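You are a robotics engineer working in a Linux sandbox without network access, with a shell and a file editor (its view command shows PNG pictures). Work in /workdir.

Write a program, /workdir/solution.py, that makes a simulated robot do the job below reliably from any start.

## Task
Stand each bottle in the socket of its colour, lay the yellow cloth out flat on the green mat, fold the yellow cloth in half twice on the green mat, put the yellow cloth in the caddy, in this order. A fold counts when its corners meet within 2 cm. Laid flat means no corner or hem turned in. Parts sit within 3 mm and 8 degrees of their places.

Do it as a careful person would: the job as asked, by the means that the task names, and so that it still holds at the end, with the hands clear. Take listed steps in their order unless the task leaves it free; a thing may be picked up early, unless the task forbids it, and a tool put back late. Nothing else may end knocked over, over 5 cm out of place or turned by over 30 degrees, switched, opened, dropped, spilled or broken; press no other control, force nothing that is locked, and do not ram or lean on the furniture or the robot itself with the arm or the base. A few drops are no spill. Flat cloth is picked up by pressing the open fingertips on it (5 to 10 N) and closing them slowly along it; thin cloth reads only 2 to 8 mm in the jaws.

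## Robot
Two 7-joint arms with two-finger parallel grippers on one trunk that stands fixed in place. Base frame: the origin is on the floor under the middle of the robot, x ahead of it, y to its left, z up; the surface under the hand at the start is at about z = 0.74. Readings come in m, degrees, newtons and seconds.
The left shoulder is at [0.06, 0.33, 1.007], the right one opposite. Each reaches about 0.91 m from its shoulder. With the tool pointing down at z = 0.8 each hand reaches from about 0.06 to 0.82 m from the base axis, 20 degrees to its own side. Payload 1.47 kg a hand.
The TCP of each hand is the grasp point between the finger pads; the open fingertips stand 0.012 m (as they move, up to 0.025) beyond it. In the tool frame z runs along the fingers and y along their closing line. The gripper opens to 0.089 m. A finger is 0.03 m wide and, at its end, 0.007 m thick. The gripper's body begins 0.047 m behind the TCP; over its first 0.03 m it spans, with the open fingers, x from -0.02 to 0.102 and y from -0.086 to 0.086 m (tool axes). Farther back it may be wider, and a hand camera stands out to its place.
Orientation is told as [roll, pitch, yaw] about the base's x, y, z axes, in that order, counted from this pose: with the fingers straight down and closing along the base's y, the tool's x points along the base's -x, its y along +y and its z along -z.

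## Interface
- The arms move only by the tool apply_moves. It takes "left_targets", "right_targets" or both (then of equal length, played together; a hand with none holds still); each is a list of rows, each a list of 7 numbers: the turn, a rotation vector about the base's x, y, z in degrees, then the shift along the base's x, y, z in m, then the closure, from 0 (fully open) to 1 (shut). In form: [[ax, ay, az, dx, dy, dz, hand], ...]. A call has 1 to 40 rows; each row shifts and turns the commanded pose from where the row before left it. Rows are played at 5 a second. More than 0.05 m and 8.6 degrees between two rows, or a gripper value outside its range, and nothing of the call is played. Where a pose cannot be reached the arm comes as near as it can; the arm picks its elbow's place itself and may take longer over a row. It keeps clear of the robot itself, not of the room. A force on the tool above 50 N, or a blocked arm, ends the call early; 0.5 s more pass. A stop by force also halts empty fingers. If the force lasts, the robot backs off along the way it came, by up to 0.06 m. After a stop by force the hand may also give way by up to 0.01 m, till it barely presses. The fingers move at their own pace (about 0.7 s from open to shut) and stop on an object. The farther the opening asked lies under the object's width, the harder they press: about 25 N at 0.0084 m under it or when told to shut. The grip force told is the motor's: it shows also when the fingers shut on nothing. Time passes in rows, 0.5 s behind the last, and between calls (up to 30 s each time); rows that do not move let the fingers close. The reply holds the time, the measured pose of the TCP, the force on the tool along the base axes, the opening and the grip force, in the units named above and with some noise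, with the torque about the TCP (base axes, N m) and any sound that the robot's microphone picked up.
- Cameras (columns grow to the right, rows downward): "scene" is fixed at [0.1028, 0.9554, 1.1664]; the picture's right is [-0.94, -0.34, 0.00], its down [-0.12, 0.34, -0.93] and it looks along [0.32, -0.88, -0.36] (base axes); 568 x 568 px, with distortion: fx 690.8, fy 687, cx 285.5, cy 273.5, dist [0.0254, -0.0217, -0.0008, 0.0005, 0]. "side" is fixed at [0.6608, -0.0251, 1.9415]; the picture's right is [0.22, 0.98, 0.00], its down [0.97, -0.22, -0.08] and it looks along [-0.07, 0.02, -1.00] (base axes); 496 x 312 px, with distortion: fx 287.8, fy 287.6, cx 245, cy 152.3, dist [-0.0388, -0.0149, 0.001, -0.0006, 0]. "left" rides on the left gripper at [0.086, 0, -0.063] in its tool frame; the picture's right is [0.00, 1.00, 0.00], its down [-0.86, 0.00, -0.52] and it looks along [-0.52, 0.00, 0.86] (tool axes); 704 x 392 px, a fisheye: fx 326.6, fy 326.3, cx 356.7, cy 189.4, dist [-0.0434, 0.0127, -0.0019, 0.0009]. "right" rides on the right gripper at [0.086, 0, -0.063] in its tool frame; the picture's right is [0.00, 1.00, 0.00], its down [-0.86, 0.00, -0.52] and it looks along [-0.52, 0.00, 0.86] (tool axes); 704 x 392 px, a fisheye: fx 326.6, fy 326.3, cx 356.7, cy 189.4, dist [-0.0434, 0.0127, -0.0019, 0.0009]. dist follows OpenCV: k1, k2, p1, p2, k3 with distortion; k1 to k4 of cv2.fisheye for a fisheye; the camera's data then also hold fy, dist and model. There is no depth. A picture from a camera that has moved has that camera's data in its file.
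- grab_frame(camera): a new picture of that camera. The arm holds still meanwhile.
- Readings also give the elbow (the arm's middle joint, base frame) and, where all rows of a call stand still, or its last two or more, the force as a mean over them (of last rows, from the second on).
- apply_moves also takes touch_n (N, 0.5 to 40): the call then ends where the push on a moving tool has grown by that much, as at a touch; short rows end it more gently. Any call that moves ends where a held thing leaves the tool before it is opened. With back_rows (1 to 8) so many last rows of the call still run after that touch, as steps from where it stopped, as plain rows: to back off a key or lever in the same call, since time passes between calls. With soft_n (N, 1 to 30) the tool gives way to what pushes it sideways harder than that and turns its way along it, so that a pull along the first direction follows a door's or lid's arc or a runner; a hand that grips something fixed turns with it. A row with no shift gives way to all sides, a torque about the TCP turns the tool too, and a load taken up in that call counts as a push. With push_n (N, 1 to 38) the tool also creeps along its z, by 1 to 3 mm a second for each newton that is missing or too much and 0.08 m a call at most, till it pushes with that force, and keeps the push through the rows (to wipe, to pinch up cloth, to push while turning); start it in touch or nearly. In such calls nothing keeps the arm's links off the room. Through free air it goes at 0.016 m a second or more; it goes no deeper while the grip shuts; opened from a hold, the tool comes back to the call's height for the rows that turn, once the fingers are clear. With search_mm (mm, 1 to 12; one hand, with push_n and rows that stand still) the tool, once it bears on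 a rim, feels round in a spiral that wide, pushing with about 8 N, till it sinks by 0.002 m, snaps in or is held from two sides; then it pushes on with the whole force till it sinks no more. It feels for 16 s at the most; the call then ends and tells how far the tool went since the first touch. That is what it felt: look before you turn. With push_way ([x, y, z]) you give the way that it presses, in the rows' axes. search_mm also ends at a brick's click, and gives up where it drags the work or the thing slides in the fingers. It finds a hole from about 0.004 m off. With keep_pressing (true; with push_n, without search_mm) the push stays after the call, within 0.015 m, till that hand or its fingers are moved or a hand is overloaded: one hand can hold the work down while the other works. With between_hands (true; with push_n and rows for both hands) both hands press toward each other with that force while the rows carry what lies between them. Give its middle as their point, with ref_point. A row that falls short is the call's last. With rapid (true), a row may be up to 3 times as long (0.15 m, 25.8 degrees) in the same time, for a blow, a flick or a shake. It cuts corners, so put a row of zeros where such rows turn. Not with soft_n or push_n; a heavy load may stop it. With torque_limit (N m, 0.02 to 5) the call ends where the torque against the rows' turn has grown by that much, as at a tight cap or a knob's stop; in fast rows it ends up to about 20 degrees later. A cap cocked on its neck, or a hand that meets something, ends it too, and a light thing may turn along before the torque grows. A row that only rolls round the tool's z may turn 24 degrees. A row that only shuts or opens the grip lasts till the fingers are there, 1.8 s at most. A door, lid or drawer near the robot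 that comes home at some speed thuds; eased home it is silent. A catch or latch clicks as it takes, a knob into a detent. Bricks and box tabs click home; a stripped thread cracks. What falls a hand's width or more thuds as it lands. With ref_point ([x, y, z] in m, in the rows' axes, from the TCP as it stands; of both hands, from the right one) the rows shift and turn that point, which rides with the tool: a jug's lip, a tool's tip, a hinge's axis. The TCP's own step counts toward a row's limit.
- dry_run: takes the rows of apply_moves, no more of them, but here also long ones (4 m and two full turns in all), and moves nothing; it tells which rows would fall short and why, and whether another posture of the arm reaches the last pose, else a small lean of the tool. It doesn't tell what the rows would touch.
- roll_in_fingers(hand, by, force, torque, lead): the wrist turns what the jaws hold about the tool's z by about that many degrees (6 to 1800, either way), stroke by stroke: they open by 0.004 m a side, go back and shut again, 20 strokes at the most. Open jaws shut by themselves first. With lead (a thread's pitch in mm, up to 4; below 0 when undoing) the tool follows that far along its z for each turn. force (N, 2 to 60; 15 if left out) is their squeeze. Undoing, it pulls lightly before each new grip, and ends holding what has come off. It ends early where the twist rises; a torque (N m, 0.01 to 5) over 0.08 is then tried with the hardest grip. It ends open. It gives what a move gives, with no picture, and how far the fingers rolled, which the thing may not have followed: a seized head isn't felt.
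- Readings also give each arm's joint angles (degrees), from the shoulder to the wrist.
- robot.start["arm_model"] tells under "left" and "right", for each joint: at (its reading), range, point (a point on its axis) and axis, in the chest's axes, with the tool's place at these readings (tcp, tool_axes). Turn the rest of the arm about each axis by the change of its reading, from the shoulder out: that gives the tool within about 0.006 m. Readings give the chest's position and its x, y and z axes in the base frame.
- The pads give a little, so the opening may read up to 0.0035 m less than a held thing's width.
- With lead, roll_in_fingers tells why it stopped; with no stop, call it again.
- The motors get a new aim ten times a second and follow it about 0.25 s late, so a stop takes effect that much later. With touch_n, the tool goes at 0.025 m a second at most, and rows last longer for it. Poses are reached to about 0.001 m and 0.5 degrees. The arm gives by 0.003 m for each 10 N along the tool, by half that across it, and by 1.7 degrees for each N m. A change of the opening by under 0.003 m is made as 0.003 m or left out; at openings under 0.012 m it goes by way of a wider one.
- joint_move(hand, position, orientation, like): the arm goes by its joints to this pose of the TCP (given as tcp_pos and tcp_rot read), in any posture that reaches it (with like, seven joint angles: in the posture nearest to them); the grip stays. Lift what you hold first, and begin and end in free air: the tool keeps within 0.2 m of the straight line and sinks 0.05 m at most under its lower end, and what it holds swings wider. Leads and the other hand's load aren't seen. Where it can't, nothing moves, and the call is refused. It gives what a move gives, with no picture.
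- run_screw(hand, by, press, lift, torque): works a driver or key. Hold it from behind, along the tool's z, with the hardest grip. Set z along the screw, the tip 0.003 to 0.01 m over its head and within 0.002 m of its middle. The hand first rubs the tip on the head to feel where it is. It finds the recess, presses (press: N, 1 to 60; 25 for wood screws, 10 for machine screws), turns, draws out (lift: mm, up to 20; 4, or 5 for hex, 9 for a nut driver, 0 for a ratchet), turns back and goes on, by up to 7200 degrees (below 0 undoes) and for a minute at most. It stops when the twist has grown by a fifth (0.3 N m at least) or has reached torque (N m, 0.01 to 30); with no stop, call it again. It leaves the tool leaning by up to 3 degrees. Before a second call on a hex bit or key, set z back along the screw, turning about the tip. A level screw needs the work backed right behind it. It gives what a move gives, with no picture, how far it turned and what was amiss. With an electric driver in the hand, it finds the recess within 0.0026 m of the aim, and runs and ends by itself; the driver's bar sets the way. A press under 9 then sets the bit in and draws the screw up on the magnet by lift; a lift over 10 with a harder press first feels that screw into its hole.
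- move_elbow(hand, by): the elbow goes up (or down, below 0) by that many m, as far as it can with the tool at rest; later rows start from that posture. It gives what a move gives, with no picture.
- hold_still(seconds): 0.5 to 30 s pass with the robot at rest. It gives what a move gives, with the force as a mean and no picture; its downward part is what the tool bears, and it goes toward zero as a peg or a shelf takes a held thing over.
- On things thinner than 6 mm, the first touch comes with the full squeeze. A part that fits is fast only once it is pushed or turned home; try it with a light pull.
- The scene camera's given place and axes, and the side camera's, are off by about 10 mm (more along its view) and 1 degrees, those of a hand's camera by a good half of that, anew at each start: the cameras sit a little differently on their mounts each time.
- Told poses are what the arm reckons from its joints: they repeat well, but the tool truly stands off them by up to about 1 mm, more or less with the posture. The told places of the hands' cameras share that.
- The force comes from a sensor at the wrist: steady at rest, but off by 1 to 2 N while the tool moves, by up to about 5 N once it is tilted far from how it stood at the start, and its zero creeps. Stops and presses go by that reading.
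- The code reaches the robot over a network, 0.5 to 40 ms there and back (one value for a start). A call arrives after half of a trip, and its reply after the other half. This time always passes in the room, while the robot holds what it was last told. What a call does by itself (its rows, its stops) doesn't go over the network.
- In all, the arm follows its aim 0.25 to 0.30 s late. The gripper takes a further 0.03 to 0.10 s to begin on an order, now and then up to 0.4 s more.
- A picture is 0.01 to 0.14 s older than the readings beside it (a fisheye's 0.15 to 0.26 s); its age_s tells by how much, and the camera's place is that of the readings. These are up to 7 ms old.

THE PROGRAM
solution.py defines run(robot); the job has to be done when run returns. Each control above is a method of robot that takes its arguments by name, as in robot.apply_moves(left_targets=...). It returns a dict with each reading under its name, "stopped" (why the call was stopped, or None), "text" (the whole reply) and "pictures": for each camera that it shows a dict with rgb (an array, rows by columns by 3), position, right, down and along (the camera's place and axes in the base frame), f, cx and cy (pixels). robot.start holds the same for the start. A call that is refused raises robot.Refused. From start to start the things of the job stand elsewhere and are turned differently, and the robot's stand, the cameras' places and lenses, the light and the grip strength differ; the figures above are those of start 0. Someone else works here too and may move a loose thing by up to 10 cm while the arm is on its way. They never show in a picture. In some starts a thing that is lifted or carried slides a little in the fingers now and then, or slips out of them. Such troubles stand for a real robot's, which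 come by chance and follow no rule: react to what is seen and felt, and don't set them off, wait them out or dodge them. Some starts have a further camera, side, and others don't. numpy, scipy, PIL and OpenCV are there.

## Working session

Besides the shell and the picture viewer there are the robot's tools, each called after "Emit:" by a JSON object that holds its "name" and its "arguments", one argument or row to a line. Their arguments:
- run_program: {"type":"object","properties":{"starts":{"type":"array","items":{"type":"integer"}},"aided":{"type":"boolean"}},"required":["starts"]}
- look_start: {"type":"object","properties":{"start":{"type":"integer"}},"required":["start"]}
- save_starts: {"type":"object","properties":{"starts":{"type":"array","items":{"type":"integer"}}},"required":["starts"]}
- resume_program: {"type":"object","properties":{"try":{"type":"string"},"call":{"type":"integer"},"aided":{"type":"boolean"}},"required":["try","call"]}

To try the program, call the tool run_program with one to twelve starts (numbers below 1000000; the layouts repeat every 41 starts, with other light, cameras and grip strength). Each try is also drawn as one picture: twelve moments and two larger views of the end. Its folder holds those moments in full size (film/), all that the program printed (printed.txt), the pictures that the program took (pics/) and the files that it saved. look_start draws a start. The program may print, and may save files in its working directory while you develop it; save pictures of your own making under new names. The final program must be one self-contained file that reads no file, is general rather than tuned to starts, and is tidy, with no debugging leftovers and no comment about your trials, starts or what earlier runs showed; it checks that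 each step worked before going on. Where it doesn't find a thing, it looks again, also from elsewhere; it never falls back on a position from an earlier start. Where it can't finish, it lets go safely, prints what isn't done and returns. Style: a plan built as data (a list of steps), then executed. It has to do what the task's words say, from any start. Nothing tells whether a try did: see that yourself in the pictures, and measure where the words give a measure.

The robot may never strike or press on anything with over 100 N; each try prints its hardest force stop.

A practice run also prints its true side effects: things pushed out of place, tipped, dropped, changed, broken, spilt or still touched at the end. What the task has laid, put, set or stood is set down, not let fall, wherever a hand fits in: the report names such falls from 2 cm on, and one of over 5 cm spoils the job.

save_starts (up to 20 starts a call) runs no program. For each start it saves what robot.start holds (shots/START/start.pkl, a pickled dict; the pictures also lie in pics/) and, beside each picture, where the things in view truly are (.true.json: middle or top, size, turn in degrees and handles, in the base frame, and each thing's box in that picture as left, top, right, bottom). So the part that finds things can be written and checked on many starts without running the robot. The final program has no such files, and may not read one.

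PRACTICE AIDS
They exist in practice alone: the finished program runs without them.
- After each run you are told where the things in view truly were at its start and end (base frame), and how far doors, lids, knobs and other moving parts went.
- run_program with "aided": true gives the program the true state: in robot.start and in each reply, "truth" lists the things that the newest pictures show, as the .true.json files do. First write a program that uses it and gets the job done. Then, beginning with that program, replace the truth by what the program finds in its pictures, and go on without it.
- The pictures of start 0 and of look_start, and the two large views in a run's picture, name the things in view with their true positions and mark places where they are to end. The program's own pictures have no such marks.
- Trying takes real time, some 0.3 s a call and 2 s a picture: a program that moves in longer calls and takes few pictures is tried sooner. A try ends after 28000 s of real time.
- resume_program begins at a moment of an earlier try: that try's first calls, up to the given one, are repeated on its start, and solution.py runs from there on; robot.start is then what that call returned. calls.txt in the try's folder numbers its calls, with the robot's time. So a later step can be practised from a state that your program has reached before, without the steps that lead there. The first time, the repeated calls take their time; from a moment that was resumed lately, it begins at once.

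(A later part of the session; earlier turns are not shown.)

View /workdir/dev/m1.png

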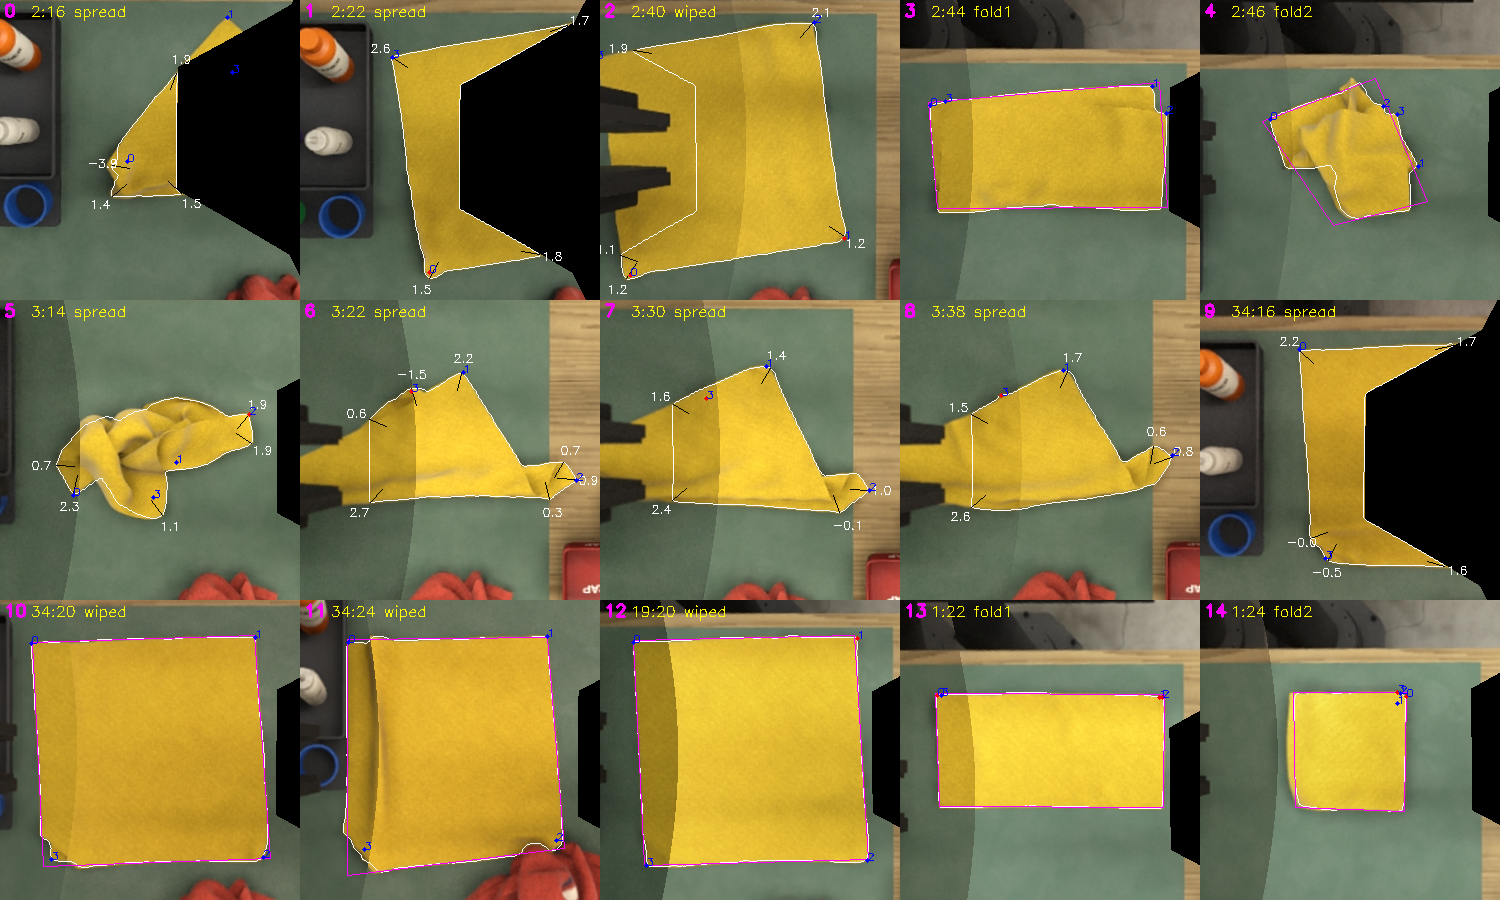

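View /workdir/runs/037_start19/film.png

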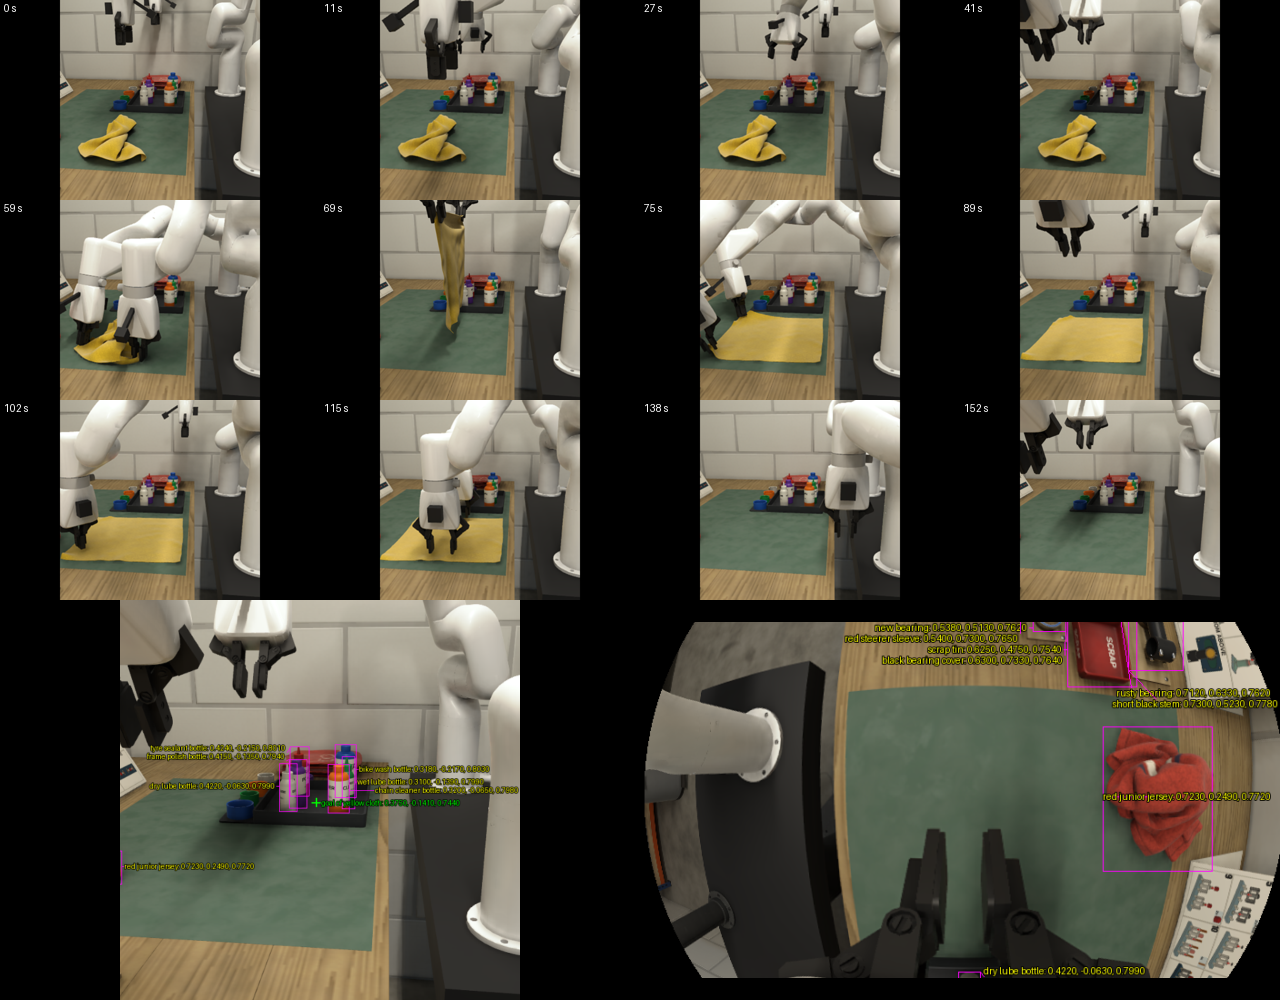

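```bash
cd /workdir; ls; ls dev dev/src; wc -l dev/src/*; cat dev/mk.sh; cat dev/src/10_core.py
```

```text
dev
pics
runs
shots
solution.py
start0
dev:
a1.py
a2.py
a3.py
a4.py
a5.py
a6.py
a7.py
a8.py
a9.py
b1.py
b2.py
b3.py
b4.py
b5.py
b6.py
b7.py
b8.py
b9.py
base.py
c1.py
dbg.py
geo.py
kin.py
last.sh
m1.png
m2.png
mk.sh
mont.py
off.py
sc.py
sol.py
src
summ.py
t1.py
t10.py
t11.py
t12.py
t13.py
t14.py
t15.py
t16.py
t17.py
t18.py
t19.py
t2.py
t20.py
t21.py
t22.py
t23.py
t24.py
t3.py
t4.py
t5.py
t6.py
t7.py
t8.py
t9.py
top.py
u1.py
u2.py
u3.py
u4.py
u5.py
u6.py

dev/src:
10_core.py
20_caddy.py
25_cloth.py
30_job.py
40_bottles.py
45_room.py
50_spread.py
60_fold.py
  429 dev/src/10_core.py
  235 dev/src/20_caddy.py
  142 dev/src/25_cloth.py
   84 dev/src/30_job.py
   87 dev/src/40_bottles.py
   52 dev/src/45_room.py
  140 dev/src/50_spread.py
  112 dev/src/60_fold.py
 1281 total
#!/bin/bash
# mk.sh [extra files]: build dev/sol.py from the parts; with extras also solution.py = parts + extras
cd /workdir; cat dev/src/*.py > dev/sol.py
if [ $# -gt 0 ]; then cat dev/sol.py dev/dbg.py "$@" > solution.py; fi
"""Stand the bottles in their sockets, spread the cloth, fold it twice and put it in the caddy."""
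from dataclasses import dataclass, field, replace
from itertools import permutations

import cv2
import numpy as np
from scipy import ndimage
from scipy.optimize import least_squares
from scipy.spatial.transform import Rotation

TABLE = 0.74
UP = np.array([0.0, 0.0, 1.0])
HANDS = ("left", "right")
SIDE = {"left": 1, "right": -1}
OTHER = {"left": "right", "right": "left"}
SHOULDER = {"left": np.array([0.06, 0.33, 1.007]), "right": np.array([0.06, -0.33, 1.007])}
ELBOW_OUT = {"left": 0.6, "right": 0.44}    # how far to its side each elbow may swing
ELBOW_LOW = 1.02                            # with the elbow that high the forearm clears the bottles
OPEN = 0.089
TIP = 0.025                                 # from the TCP to the tips of the shut fingers
FINGERS_DOWN = np.diag([-1.0, 1.0, -1.0])


class Trouble(Exception):
    """A step did not come out as it should."""


# ---------------------------------------------------------------- geometry

def vec(*values):
    return np.array(values, float)


def norm(v):
    return np.linalg.norm(v, axis=-1)


def unit(v):
    v = np.asarray(v, float)
    return v / np.maximum(norm(v), 1e-12)[..., None]


def heading(degrees):
    a = np.radians(degrees)
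    return np.stack([np.cos(a), np.sin(a)], axis=-1)


def bearing(v):
    return float(np.degrees(np.arctan2(v[1], v[0])))


def across(v):
    """The level vector a quarter turn to the left of v."""
    return np.stack([-v[..., 1], v[..., 0]], axis=-1)


def turned(points, degrees):
    c, s = heading(degrees)
    return np.asarray(points, float) @ np.array([[c, s], [-s, c]])


def at(xy, height=0.0):
    """Points that far above the table."""
    xy = np.asarray(xy, float)[..., :2]
    return np.concatenate([xy, np.zeros(xy.shape[:-1] + (1,)) + TABLE + height], axis=-1)


def wrap(degrees, middle=0.0):
    return (degrees - middle + 180.0) % 360.0 - 180.0 + middle


def to_segment(points, a, b):
    """Distances of points from the segment a-b."""
    t = np.clip((points - a) @ (b - a) / max((b - a) @ (b - a), 1e-12), 0, 1)
    return norm(points - a - t[..., None] * (b - a))


@dataclass
class Pose:
    """Place of the shut fingertips, turn about the vertical, the level way in which the
    fingers lean (its length in degrees) and the opening (None: as it is)."""
    tip: np.ndarray
    yaw: float
    lean: np.ndarray = field(default_factory=lambda: np.zeros(2))
    gap: float = None

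    @property
    def axes(self):
        tilt = Rotation.from_rotvec([self.lean[1], -self.lean[0], 0.0], degrees=True)
        return (tilt * Rotation.from_euler("z", self.yaw, degrees=True)).as_matrix() @ FINGERS_DOWN

    @property
    def tcp(self):
        return self.tip - TIP * self.axes[:, 2]

    def shifted(self, by, **changes):
        return replace(self, tip=self.tip + by, **changes)

    def toward(self, other, t):
        return Pose(self.tip + t * (other.tip - self.tip), self.yaw + t * (other.yaw - self.yaw),
                    self.lean + t * (other.lean - self.lean), self.gap + t * (other.gap - self.gap))


def slack(hand, pose):
    """How much of the arm's reach is left at this pose."""
    along = pose.axes[:, 2]
    flange = pose.tcp - 0.247 * along - SHOULDER[hand]
    way = unit(flange) - 0.2 * UP
    return 0.632 - norm(flange - 0.076 * unit(way - along * (way @ along)))


def reachable(hand, pose):
    """The pose with as little outward lean added as the arm needs."""
    outward = unit(pose.tip[:2] - SHOULDER[hand][:2])
    for extra in range(60):
        leaning = replace(pose, lean=pose.lean + extra * outward)
        if slack(hand, leaning) > 0:
            break
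    return leaning


def gripper_boxes(gap):
    """Boxes that hold one half of the gripper, in the tool's axes."""
    half = (gap or 0.0) / 2
    return np.array([((-0.015, half, -0.030), (0.015, half + 0.011, TIP)),
                     ((-0.016, half, -0.047), (0.016, half + 0.030, -0.030)),
                     ((-0.020, 0.0, -0.130), (0.020, half + 0.048, -0.047)),
                     ((-0.038, 0.0, -0.300), (0.038, 0.055, -0.050)),
                     ((0.0, 0.0, -0.130), (0.105, 0.030, -0.047)),
                     ((-0.062, 0.0, -0.130), (0.0, 0.030, -0.083))])


def gripper_points(pose):
    """Points all over the gripper at this pose."""
    shares = np.moveaxis(np.mgrid[0:1:3j, 0:1:2j, 0:1:4j], 0, -1).reshape(-1, 1, 3)
    low, high = np.moveaxis(gripper_boxes(pose.gap), 1, 0)
    points = (low + shares * (high - low)).reshape(-1, 3)
    return pose.tcp + np.vstack([points, points * (1, -1, 1)]) @ pose.axes.T


def clearance(pose, points):
    """The least distance between the gripper at this pose and these points."""
    q = (points - pose.tcp) @ pose.axes
    q[:, 1] = abs(q[:, 1])
    boxes = gripper_boxes(pose.gap)
    beyond = np.maximum(boxes[:, 0] - q[:, None], q[:, None] - boxes[:, 1])
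    return float((norm(beyond.clip(0)) + beyond.max(axis=2).clip(None, 0)).min(initial=1.0))


def easy_yaw(hand, tip):
    """The yaw at which the last joint stands in the middle of its range."""
    return bearing(tip[:2] - SHOULDER[hand][:2]) + 180.0 * SIDE[hand]


def yaw_fits(hand, pose, margin=15.0):
    return abs(pose.yaw - easy_yaw(hand, pose.tip)) < 180.0 - margin


# ---------------------------------------------------------------- cameras

class View:
    """A picture with its camera. mount corrects the told camera: a turn and a shift in its axes."""

    def __init__(self, picture, mount):
        self.rgb = np.ascontiguousarray(picture["rgb"])
        u, _, vt = np.linalg.svd(np.array([picture[k] for k in ("right", "down", "along")], float).T)
        self.told_axes, self.told_place = u @ vt, np.array(picture["position"], float)
        self.focus = vec(picture["f"], picture.get("fy", picture["f"]))
        self.centre = vec(picture["cx"], picture["cy"])
        self.dist = np.array(picture["dist"], float)
        self.mount = mount
        hsv = cv2.cvtColor(cv2.GaussianBlur(self.rgb, (0, 0), 0.7).astype(np.float32) / 255, cv2.COLOR_RGB2HSV)
        self.hue, self.sat, self.val = cv2.split(hsv)
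        self.mat = (abs(self.hue - 118) < 52) & (self.sat > 0.08) & (self.sat < 0.36) & (self.val > 0.2)
        self.mat_rgb = np.median(self.rgb[self.mat], axis=0) if self.mat.sum() > 2000 else vec(105, 122, 102)
        self.mat_level = self.mat_rgb.max() / 255

    @property
    def axes(self):
        return self.told_axes @ Rotation.from_rotvec(self.mount[:3]).as_matrix()

    @property
    def place(self):
        return self.told_place + self.told_axes @ self.mount[3:]

    def project(self, points):
        q = (np.asarray(points, float) - self.place) @ self.axes
        r = np.hypot(q[..., 0], q[..., 1]) + 1e-12
        t = np.minimum(np.arctan2(r, q[..., 2]), 1.6)
        stretch = t * (1 + t * t * np.polyval(self.dist[::-1], t * t)) / r
        return q[..., :2] * stretch[..., None] * self.focus + self.centre

    def rays(self, pixels):
        n = (np.asarray(pixels, float) - self.centre) / self.focus
        t = seen = np.maximum(norm(n), 1e-9)
        for _ in range(6):
            t = seen / (1 + t * t * np.polyval(self.dist[::-1], t * t))
        q = np.concatenate([n * (np.sin(t) / seen)[..., None], np.cos(t)[..., None]], axis=-1)
        return q @ self.axes.T

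    def hit(self, pixels, height=0.0):
        rays = self.rays(pixels)
        return self.place + rays * ((TABLE + height - self.place[2]) / rays[..., 2])[..., None]

    def inside(self, pixels):
        rows, columns = self.hue.shape
        return ((pixels > 2) & (pixels < (columns - 3, rows - 3))).all(axis=-1) & (norm(pixels - self.centre) < 340)

    def clear(self, pixels):
        """Which pixels lie inside and are not hidden by the hand's own, nearly shut fingers."""
        below = pixels[..., 1] - self.centre[1] - 20
        wedge = (below > 0) & (abs(pixels[..., 0] - self.centre[0]) < 70 + 0.5 * below + 2 * (below - 110).clip(0))
        return self.inside(pixels) & ~wedge

    def tones(self):
        """How much more red and how much less blue than the mat each pixel is."""
        tone = np.log((cv2.GaussianBlur(self.rgb.astype(np.float32), (0, 0), 0.7) + 4) / (self.mat_rgb + 4))
        return tone[..., 0] - tone[..., 1], tone[..., 1] - tone[..., 2]

    def colour(self, hue):
        """How much each pixel is of that strong hue (None: white), from 0 to 1."""
        if hue is None:
            bright = np.clip((self.val * (1 - self.sat) / self.mat_level - 0.85) / 0.25, 0, 1)
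            return bright * np.clip((0.36 - self.sat) / 0.08, 0, 1) * ~self.mat
        width = 7 if 15 < hue < 60 else 15
        near = np.clip((width + 4 - abs(wrap(self.hue - hue))) / 4, 0, 1)
        return near * np.clip((self.sat - (0.58 if 15 < hue < 60 else 0.38)) / 0.08, 0, 1) * (self.val > 0.1)


def sample(image, pixels):
    """The image at these pixels (any shape of at least two axes); 0 outside."""
    if not pixels.size:
        return np.zeros(pixels.shape[:-1] + image.shape[2:])
    grid = pixels.reshape(-1, pixels.shape[-2], 2).astype(np.float32)
    out = cv2.remap(image.astype(np.float32), grid[..., 0], grid[..., 1], cv2.INTER_LINEAR)
    return out.reshape(pixels.shape[:-1] + image.shape[2:])


class Grid:
    """A level raster over the table: rows along x, columns along y."""

    def __init__(self, low, high, cell):
        self.low, self.cell = np.asarray(low, float), cell
        self.shape = tuple(int(n) for n in np.round((np.asarray(high) - self.low) / cell))
        self.xy = self.low + cell * np.moveaxis(np.indices(self.shape), 0, -1)

    def index(self, xy):
        return (np.asarray(xy)[..., :2] - self.low) / self.cell

    def read(self, image, xy, outside=0.0):
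        index = np.moveaxis(self.index(xy), -1, 0)
        values = ndimage.map_coordinates(image.astype(float), index.reshape(2, -1), order=1, cval=outside)
        return values.reshape(index.shape[1:])

    def ring_mean(self, image, inner, outer):
        n = int(outer / self.cell) + 1
        r = self.cell * np.hypot(*np.mgrid[-n:n + 1, -n:n + 1])
        kernel = ((r >= inner) & (r <= outer)).astype(np.float32)
        return cv2.filter2D(image.astype(np.float32), -1, kernel / kernel.sum())

    def peak(self, image):
        index = np.unravel_index(np.argmax(image), self.shape)
        return self.xy[index].copy(), float(image[index])


# ---------------------------------------------------------------- arms

class Chain:
    """An arm's joints, to foresee which postures a way of the hand leads through."""

    def __init__(self, hand, model, chest):
        self.hand = hand
        self.zero, self.range = np.array(model["at"]), np.array(model["range"])
        self.points, self.lines = np.array(model["point"]) + chest, unit(model["axis"])
        self.tcp, self.axes = np.array(model["tcp"]) + chest, np.array(model["tool_axes"]).T

    def solve(self, angles):
        """The TCP, the tool's axes, the Jacobian, and the places of the elbow and of its housing."""
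        turn, shift, points, lines = np.eye(3), np.zeros(3), [], []
        for point, line, angle in zip(self.points, self.lines, np.radians(angles - self.zero)):
            points.append(turn @ point + shift)
            lines.append(turn @ line)
            turn = turn @ cv2.Rodrigues(line * angle)[0]
            shift = points[-1] - turn @ point
        tcp = turn @ self.tcp + shift
        jacobian = np.hstack([np.cross(lines, tcp - np.array(points)), lines]).T
        return tcp, turn @ self.axes, jacobian, np.array([points[3], points[3] - 0.095 * lines[3]])

    def track(self, angles, tcp, axes):
        for _ in range(2):
            here, turn, jacobian, _ = self.solve(angles)
            miss = np.append(tcp - here, cv2.Rodrigues(axes @ turn.T)[0])
            angles = angles + np.degrees(jacobian.T @ np.linalg.solve(jacobian @ jacobian.T + 1e-5 * np.eye(6), miss))
        return angles

    def swivels(self, angles, count=12):
        """Other postures for the same pose of the tool, the nearest first."""
        tcp, axes, jacobian, _ = self.solve(angles)
        ends = [(angles, sign * np.linalg.svd(jacobian)[2][-1]) for sign in (1, -1)]
        for _ in range(count):
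            for k, (angles, way) in enumerate(ends):
                free = np.linalg.svd(self.solve(angles)[2])[2][-1]
                way = free * np.sign(free @ way)
                ends[k] = (self.track(angles + 12 * way, tcp, axes), way)
                yield ends[k][0]

    def strain(self, angles, frames):
        """Above 0 where these frames of the tool lead to a joint's end or take the elbow too far in, out or down."""
        worst, side = -1.0, SIDE[self.hand]
        for tcp, axes in frames:
            angles = self.track(angles, tcp, axes)
            beyond = np.maximum(angles - self.range[:, 1], self.range[:, 0] - angles).max()
            elbow = self.solve(angles)[3]
            inward = min(0.17, 0.2 + 0.4 * side * tcp[1]) - side * elbow[0, 1]
            outward = (side * elbow[:, 1]).max() - ELBOW_OUT[self.hand]
            worst = max(worst, outward, 0.3 * inward, ELBOW_LOW - elbow[:, 2].min(), 0.002 * (beyond + 6))
        return worst


def between(start, goal, count):
    goal = replace(goal, gap=start.gap) if goal.gap is None else goal
    return [start.toward(goal, k / count) for k in range(1, count + 1)]


def rows_needed(start, goal, step, turn):
    swing = np.hypot(goal.yaw - start.yaw, norm(goal.lean - start.lean))
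    return max(1, int(np.ceil(max(norm(goal.tip - start.tip) / step, swing / turn))))


class Arms:
    """Moves the hands through poses and takes their pictures."""

    def __init__(self, robot):
        self.robot, self.reply = robot, robot.start
        self.asked_gap = {h: 0.0 if self.reply[h + "_finger_force"] > 2 else min(self.gap(h), OPEN) for h in HANDS}
        self.mount = {h: np.zeros(6) for h in HANDS}
        self.chain = {h: Chain(h, robot.start["arm_model"][h], robot.start["chest position"]) for h in HANDS}

    def angles(self, hand):
        return np.array(self.reply[hand + "_joint angles"])

    def gap(self, hand):
        return self.reply[hand + "_finger_gap"]

    def pose(self, hand):
        turn = Rotation.from_euler("xyz", self.reply[hand + "_tcp_rot"], degrees=True)
        along = turn.apply(-UP)
        lean = unit(along[:2]) * np.degrees(np.arccos(np.clip(-along[2], -1, 1)))
        tip = np.array(self.reply[hand + "_tcp_pos"]) + TIP * along
        level = Rotation.from_rotvec([-lean[1], lean[0], 0.0], degrees=True) * turn
        yaw = wrap(bearing(level.apply([1.0, 0.0, 0.0])), easy_yaw(hand, tip) + SIDE[hand] * self.angles(hand)[6])
        return Pose(tip, yaw, lean, self.asked_gap[hand])

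    @property
    def touched(self):
        return "as was asked" in self.reply["text"]

    @property
    def lost(self):
        return "left the tool" in self.reply["text"]

    def play(self, rows, **options):
        """Plays rows (turn, shift, opening) for each hand, until they end or are stopped."""
        count = len(next(iter(rows.values())))
        for first in range(0, count, 40):
            part = {h: r[first:first + 40] for h, r in rows.items()}
            targets = {h + "_targets": [[*map(float, row[:6]), float(np.clip(1 - row[6] / OPEN, 0, 1))] for row in r]
                       for h, r in part.items()}
            self.reply = self.robot.apply_moves(**targets, **options)
            self.asked_gap.update({h: r[-1][6] for h, r in part.items()})
            if self.reply["stopped"]:
                if not (self.touched or self.lost):
                    raise Trouble(self.reply["stopped"])
                return
            if "would meet" in self.reply["text"]:
                raise Trouble("the arms are in each other's way")

    def go(self, ways, step=0.04, turn=7.5, rest=0, **options):
        """Takes each hand through its poses, all hands in step, and rests for so many rows."""
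        ways = {h: w if isinstance(w, list) else [w] for h, w in ways.items()}
        paths = {h: [self.pose(h)] for h in ways}
        for goals in zip(*ways.values()):
            count = max(rows_needed(paths[h][-1], goal, step, turn) for h, goal in zip(ways, goals))
            for h, goal in zip(ways, goals):
                paths[h] += between(paths[h][-1], goal, count)
        rows = {h: [[*Rotation.from_matrix(b.axes @ a.axes.T).as_rotvec(degrees=True), *(b.tcp - a.tcp), b.gap]
                    for a, b in zip(path, path[1:])] for h, path in paths.items()}
        self.play({h: r + [[0] * 6 + [r[-1][6]]] * rest for h, r in rows.items()}, **options)

    def tuck(self, hand, way):
        """In free air: swings the elbow to where it stays tucked in all along that way."""
        chain, path = self.chain[hand], [self.pose(hand)]
        for goal in way:
            path += between(path[-1], goal, rows_needed(path[-1], goal, 0.06, 15))
        frames = [(pose.tcp, pose.axes) for pose in path]
        now = chain.strain(self.angles(hand), frames)
        if now <= 0:
            return
        best = (now - 0.005, None)
        for angles in chain.swivels(self.angles(hand)):
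            best = min(best, (chain.strain(angles, frames), angles), key=lambda b: b[0])
            if best[0] < -0.015:
                break
        if best[1] is not None:
            self.reply = self.robot.joint_move(hand=hand, position=self.reply[hand + "_tcp_pos"],
                                               orientation=self.reply[hand + "_tcp_rot"], like=best[1].tolist())

    def travel(self, ways, **options):
        """go, for hands that start in free air."""
        for hand, way in ways.items():
            self.tuck(hand, way if isinstance(way, list) else [way])
        self.go(ways, **options)

    def set_gap(self, hands, gap, rest=0):
        self.play({h: [[0] * 6 + [gap]] * (1 + rest) for h in hands})

    def look(self, hand):
        return View(self.robot.grab_frame(camera=hand)["pictures"][hand], self.mount[hand])

    def viewpoint(self, hand, xy, height, yaw, lean=22.0, gap=OPEN):
        """A pose, the fingers that high, from which the hand's camera looks at xy."""
        pose = Pose(at(xy, height), yaw, -lean * heading(yaw), gap)
        for _ in range(3):
            leaning = reachable(hand, pose)
            camera = leaning.tcp + leaning.axes @ vec(0.086, 0, -0.063)
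            along = leaning.axes @ vec(-0.45, 0, 0.89)
            miss = np.asarray(xy) - (camera + along * (TABLE - camera[2]) / along[2])[:2]
            pose = pose.shifted(np.append(0.7 * miss, 0))
        return reachable(hand, pose)
```

```bash
cd /workdir; cat dev/src/25_cloth.py dev/src/30_job.py
```

```text
# ---------------------------------------------------------------- seeing the mat and the cloth

CLOTH = 0.31                                # the length of the cloth's hems


def largest(mask):
    labels, count = ndimage.label(mask)
    return labels == 1 + np.argmax(np.bincount(labels.ravel(), minlength=2)[1:]) if count else mask


def find_mat(views):
    """The mat's near right and far left corners, or None."""
    grid = Grid((0.1, -0.5), (1.0, 0.7), 0.003)
    seen = np.zeros(grid.shape, bool)
    for view in views:
        red, yellow = view.tones()
        pixels = view.project(at(grid.xy))
        seen |= (sample(np.hypot(red, yellow) < 0.09, pixels) > 0.5) & view.inside(pixels)
    xy = grid.xy[largest(ndimage.binary_opening(seen, iterations=3))]
    if len(xy) * grid.cell ** 2 < 0.08:
        return None
    return np.percentile(xy, 0.5, axis=0) - 0.002, np.percentile(xy, 99.5, axis=0) + 0.002


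def fit_line(points):
    """A point on the best line through these points, its direction from first to last, and the largest miss."""
    middle = points.mean(axis=0)
    way = np.linalg.svd(points - middle, full_matrices=False)[2][0]
    way = way * np.sign(way @ (points[-1] - points[0]) or 1)
    return middle, way, float(abs((points - middle) @ across(way)).max())


def crossing(first, second):
    (a, u, _), (b, v, _) = first, second
    return a + u * ((b - a) @ across(v)) / (u @ across(v) or 1e-9)


@dataclass
class Corner:
    """A point of the cloth's outline that may be one of its own corners."""
    place: np.ndarray
    inward: np.ndarray
    angle: float
    index: int                              # along the outline
    promise: float


class Cloth:
    """The cloth's footprint: the spots that the nearest view shows yellow, where the others roughly agree."""
    STEP = 0.002

    def __init__(self, views, mat, height=0.002):
        self.grid = grid = Grid((0.1, -0.35), (0.95, 0.8), 0.0015)
        on_mat = ((grid.xy > mat[0] + 0.008) & (grid.xy < mat[1] - 0.008)).all(axis=-1)
        nearest, mask, agreed = np.full(grid.shape, 9.0), np.zeros(grid.shape, bool), np.ones(grid.shape, bool)
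        for view in views:
            pixels = view.project(at(grid.xy, height))
            red, yellow, light = (sample(image, pixels) for image in (*view.tones(), view.val))
            own = (yellow > 0.40) | ndimage.binary_erosion(on_mat & (red > 0.18) & (yellow > 0.08))
            own &= (red > 0.02) & (red < 0.34 + 0.17 * yellow) & (light > 0.1)
            distance = np.where(view.clear(pixels), norm(grid.xy - view.place[:2]), 9.0)
            mask = np.where(distance < nearest, own, mask)
            agreed &= ndimage.binary_dilation(own | (distance > 0.5), iterations=4)
            nearest = np.minimum(nearest, distance)
        unseen = nearest > 1
        self.mask = ndimage.binary_fill_holes(largest(ndimage.binary_opening(mask & agreed)))
        self.area = self.mask.sum() * grid.cell ** 2
        self.found = self.area > 0.06 * CLOTH ** 2
        if self.found:
            self.whole = not (ndimage.binary_dilation(self.mask, iterations=2) & unseen).any()
            self.middle = grid.xy[self.mask].mean(axis=0)
            self.outline = self.trace()
            back, ahead = (unit(np.roll(self.outline, k, axis=0) - self.outline) for k in (10, -10))
            self.angles = np.degrees(np.arctan2((across(ahead) * back).sum(axis=1), (ahead * back).sum(axis=1))) % 360

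    def trace(self):
        """The outline in even steps, counterclockwise."""
        contour = max(cv2.findContours(np.uint8(self.mask), cv2.RETR_EXTERNAL, cv2.CHAIN_APPROX_NONE)[0], key=len)
        points = self.grid.low + self.grid.cell * contour[:, 0, ::-1]
        points = points if cv2.contourArea(np.float32(points), True) > 0 else points[::-1]
        points = ndimage.gaussian_filter1d(points, 0.8, axis=0, mode="wrap")
        points = np.vstack([points, points[:1]])
        run = np.append(0, np.cumsum(norm(np.diff(points, axis=0))))
        steps = np.arange(0, run[-1] - self.STEP / 2, self.STEP)
        return np.column_stack([np.interp(steps, run, points[:, k]) for k in (0, 1)])

    def stretch(self, index, start, end):
        """The outline between two distances from one of its points."""
        count = round(abs(end - start) / self.STEP) + 1
        return self.outline[(index + np.round(np.linspace(start, end, count) / self.STEP).astype(int)) % len(self.outline)]

    def covers(self, xy):
        return self.grid.read(self.mask, xy) > 0.5

    def corners(self):
        """The outline's sharp, outward turns, counterclockwise."""
        angle, found = self.angles, []
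        for index in np.flatnonzero((angle == ndimage.minimum_filter1d(angle, 21, mode="wrap")) & (angle < 140)):
            sides = [fit_line(self.stretch(index, 0.006 * sign, 0.04 * sign)) for sign in (1, -1)]
            opening = (bearing(sides[1][1]) - bearing(sides[0][1])) % 360
            blunt = norm(crossing(*sides) - self.outline[index]) * np.sin(np.radians(min(opening, 90) / 2))
            doubt = (max(opening - 95, 0) / 20 + max(80 - opening, 0) / 60 + min(blunt / 0.004, 2)
                     + min(max(side[2] for side in sides) / 0.004, 1))
            found.append(Corner(self.outline[index], heading(bearing(sides[0][1]) + opening / 2), opening, index, 3 - doubt))
        return found

    def hem_promise(self, first, second):
        """How much the outline from one corner on to another looks like one hem."""
        angles = np.roll(self.angles, -first.index)[:(second.index - first.index) % len(self.angles)]
        length, span = len(angles) * self.STEP, norm(second.place - first.place)
        kinks = (abs(angles[10:-10] - 175) - 15).clip(0).sum() / 10
        return 8 * min(span, CLOTH) - 30 * max(span - CLOTH - 0.015, 0) - 15 * max(length - CLOTH - 0.02, 0) - kinks / 30

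    def box(self):
        """The corners, counterclockwise, of the four straight sides that fit the outline."""
        corners = cv2.boxPoints(cv2.minAreaRect(np.float32(self.outline * 1000))).astype(float) / 1000
        corners = corners if cv2.contourArea(np.float32(corners), True) > 0 else corners[::-1]
        for reach in (0.03, 0.012):
            lines = []
            for a, b in zip(corners, np.roll(corners, -1, axis=0)):
                along, aside = (self.outline - a) @ unit(b - a), (self.outline - a) @ across(unit(b - a))
                near = np.flatnonzero((abs(along / norm(b - a) - 0.5) < 0.38) & (abs(aside) < reach))
                lines.append(fit_line(self.outline[near[np.argsort(along[near])]] if len(near) > 15 else np.array([a, b])))
            corners = np.array([crossing(lines[k - 1], lines[k]) for k in range(4)])
        return corners

    def flaws(self):
        """Spots of its box where the outline is off it, and by how much, the worst first."""
        box = self.box()
        rim = np.vstack([np.linspace(a, b, 60, endpoint=False) for a, b in zip(box, np.roll(box, -1, axis=0))])
        apart = norm(rim[:, None] - self.outline)
        misses = apart.min(axis=1)
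        np.maximum.at(misses, apart.argmin(axis=0), apart.min(axis=0))
        peaks = np.flatnonzero(misses == ndimage.maximum_filter1d(misses, 17, mode="wrap"))
        return [(rim[k], misses[k]) for k in peaks[np.argsort(-misses[peaks])]]

    def sides(self):
        """The lengths of its box's sides, the shortest first."""
        box = self.box()
        return np.sort(norm(box - np.roll(box, 1, axis=0)))


# ---------------------------------------------------------------- the job

OWN_SIDE = {"left": (0.0, 0.6), "right": (-0.3, 0.15)}     # the y's at which a hand clears the resting one
HOVER = 0.145                               # fingertips that high clear every bottle


def above(hand, pose, height=HOVER):
    return reachable(hand, replace(pose, tip=at(pose.tip, height)))


class Job:
    """What is known of the table, and the hands that work on it."""

    def __init__(self, robot):
        self.arms = Arms(robot)
        self.caddy = None
        self.bottles = {}
        self.mat = None
        self.cloth = None

    def rest_pose(self, hand):
        tip = vec(0.36, 0.46, 0.98) if hand == "left" else vec(0.27, -0.32, 1.0)
        return Pose(tip, 180.0 * SIDE[hand], vec(0, 0), OPEN)

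    def rise(self, *hands, height=0.2):
        poses = {h: self.arms.pose(h) for h in hands}
        low = {h: above(h, p, height) for h, p in poses.items() if p.tip[2] < TABLE + height - 0.005}
        if low:
            self.arms.travel(low)

    def rest(self, hand):
        if norm(self.arms.pose(hand).tip - self.rest_pose(hand).tip) > 0.02:
            self.rise(hand)
            self.arms.travel({hand: self.rest_pose(hand)})

    def look_from(self, hand, xy, height=0.22, yaw=180.0):
        pose = self.arms.viewpoint(hand, xy, height, yaw * SIDE[hand])
        pose.tip[1] = np.clip(pose.tip[1], *OWN_SIDE[hand])
        self.arms.travel({hand: reachable(hand, pose)}, rest=2)
        return self.arms.look(hand)

    def look_at_cloth(self, xy=None):
        """Looks at the cloth from both hands, again and from elsewhere until all of it shows."""
        arms = self.arms
        xy = self.cloth.middle if xy is None else xy
        self.rise(*HANDS)
        views = []
        for aside in (0.0, 0.0, -0.25, 0.2):
            aim = np.clip(xy + vec(0, aside), (0.36, -0.1), (0.62, 0.42))
            arms.travel({h: reachable(h, Pose(at(aim + vec(0, 0.16 * SIDE[h]), 0.28), 90.0 * SIDE[h],
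                                              vec(0, -28 * SIDE[h]), 0.014)) for h in HANDS}, rest=2)
            views += [arms.look(h) for h in HANDS]
            cloth = Cloth(views, self.mat)
            if cloth.found:
                self.cloth, xy = cloth, cloth.middle
                if cloth.whole:
                    return cloth
        if not cloth.found:
            raise Trouble("the cloth is not to be seen")
        return cloth


def survey(job):
    """Finds the caddy and sets the hands' cameras right by its rings."""
    arms = job.arms
    job.rise(*HANDS)
    arms.travel({h: arms.viewpoint(h, (0.52, 0.05 + 0.2 * SIDE[h]), 0.28, 180.0 * SIDE[h]) for h in HANDS}, rest=2)
    views = [arms.look(h) for h in HANDS]
    caddy, score = spot_caddy(views)
    print("caddy", caddy, score)
    middle = in_caddy(caddy, (0.04, -0.04))
    for hand, other in zip(HANDS[::-1], HANDS):
        job.rest(other)
        for yaw, shift in ((250, (0.0, 0.06)), (160, (0.0, 0.0)), (70, (0.0, 0.0))):
            views.append(job.look_from(hand, middle + vec(*shift) * SIDE[hand], 0.2, yaw))
    job.caddy, count = fit_caddy(views, caddy, list(arms.mount.values()))
    print("caddy", job.caddy, count, arms.mount)
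    job.mat = find_mat(views[:2])
    job.cloth = Cloth(views[:2], job.mat)
    print("mat", job.mat)
    job.bottles = find_bottles(views[2:], job.caddy[:2], 0.3)
    print({b.name: p.round(4) for b, p in job.bottles.items()})
```

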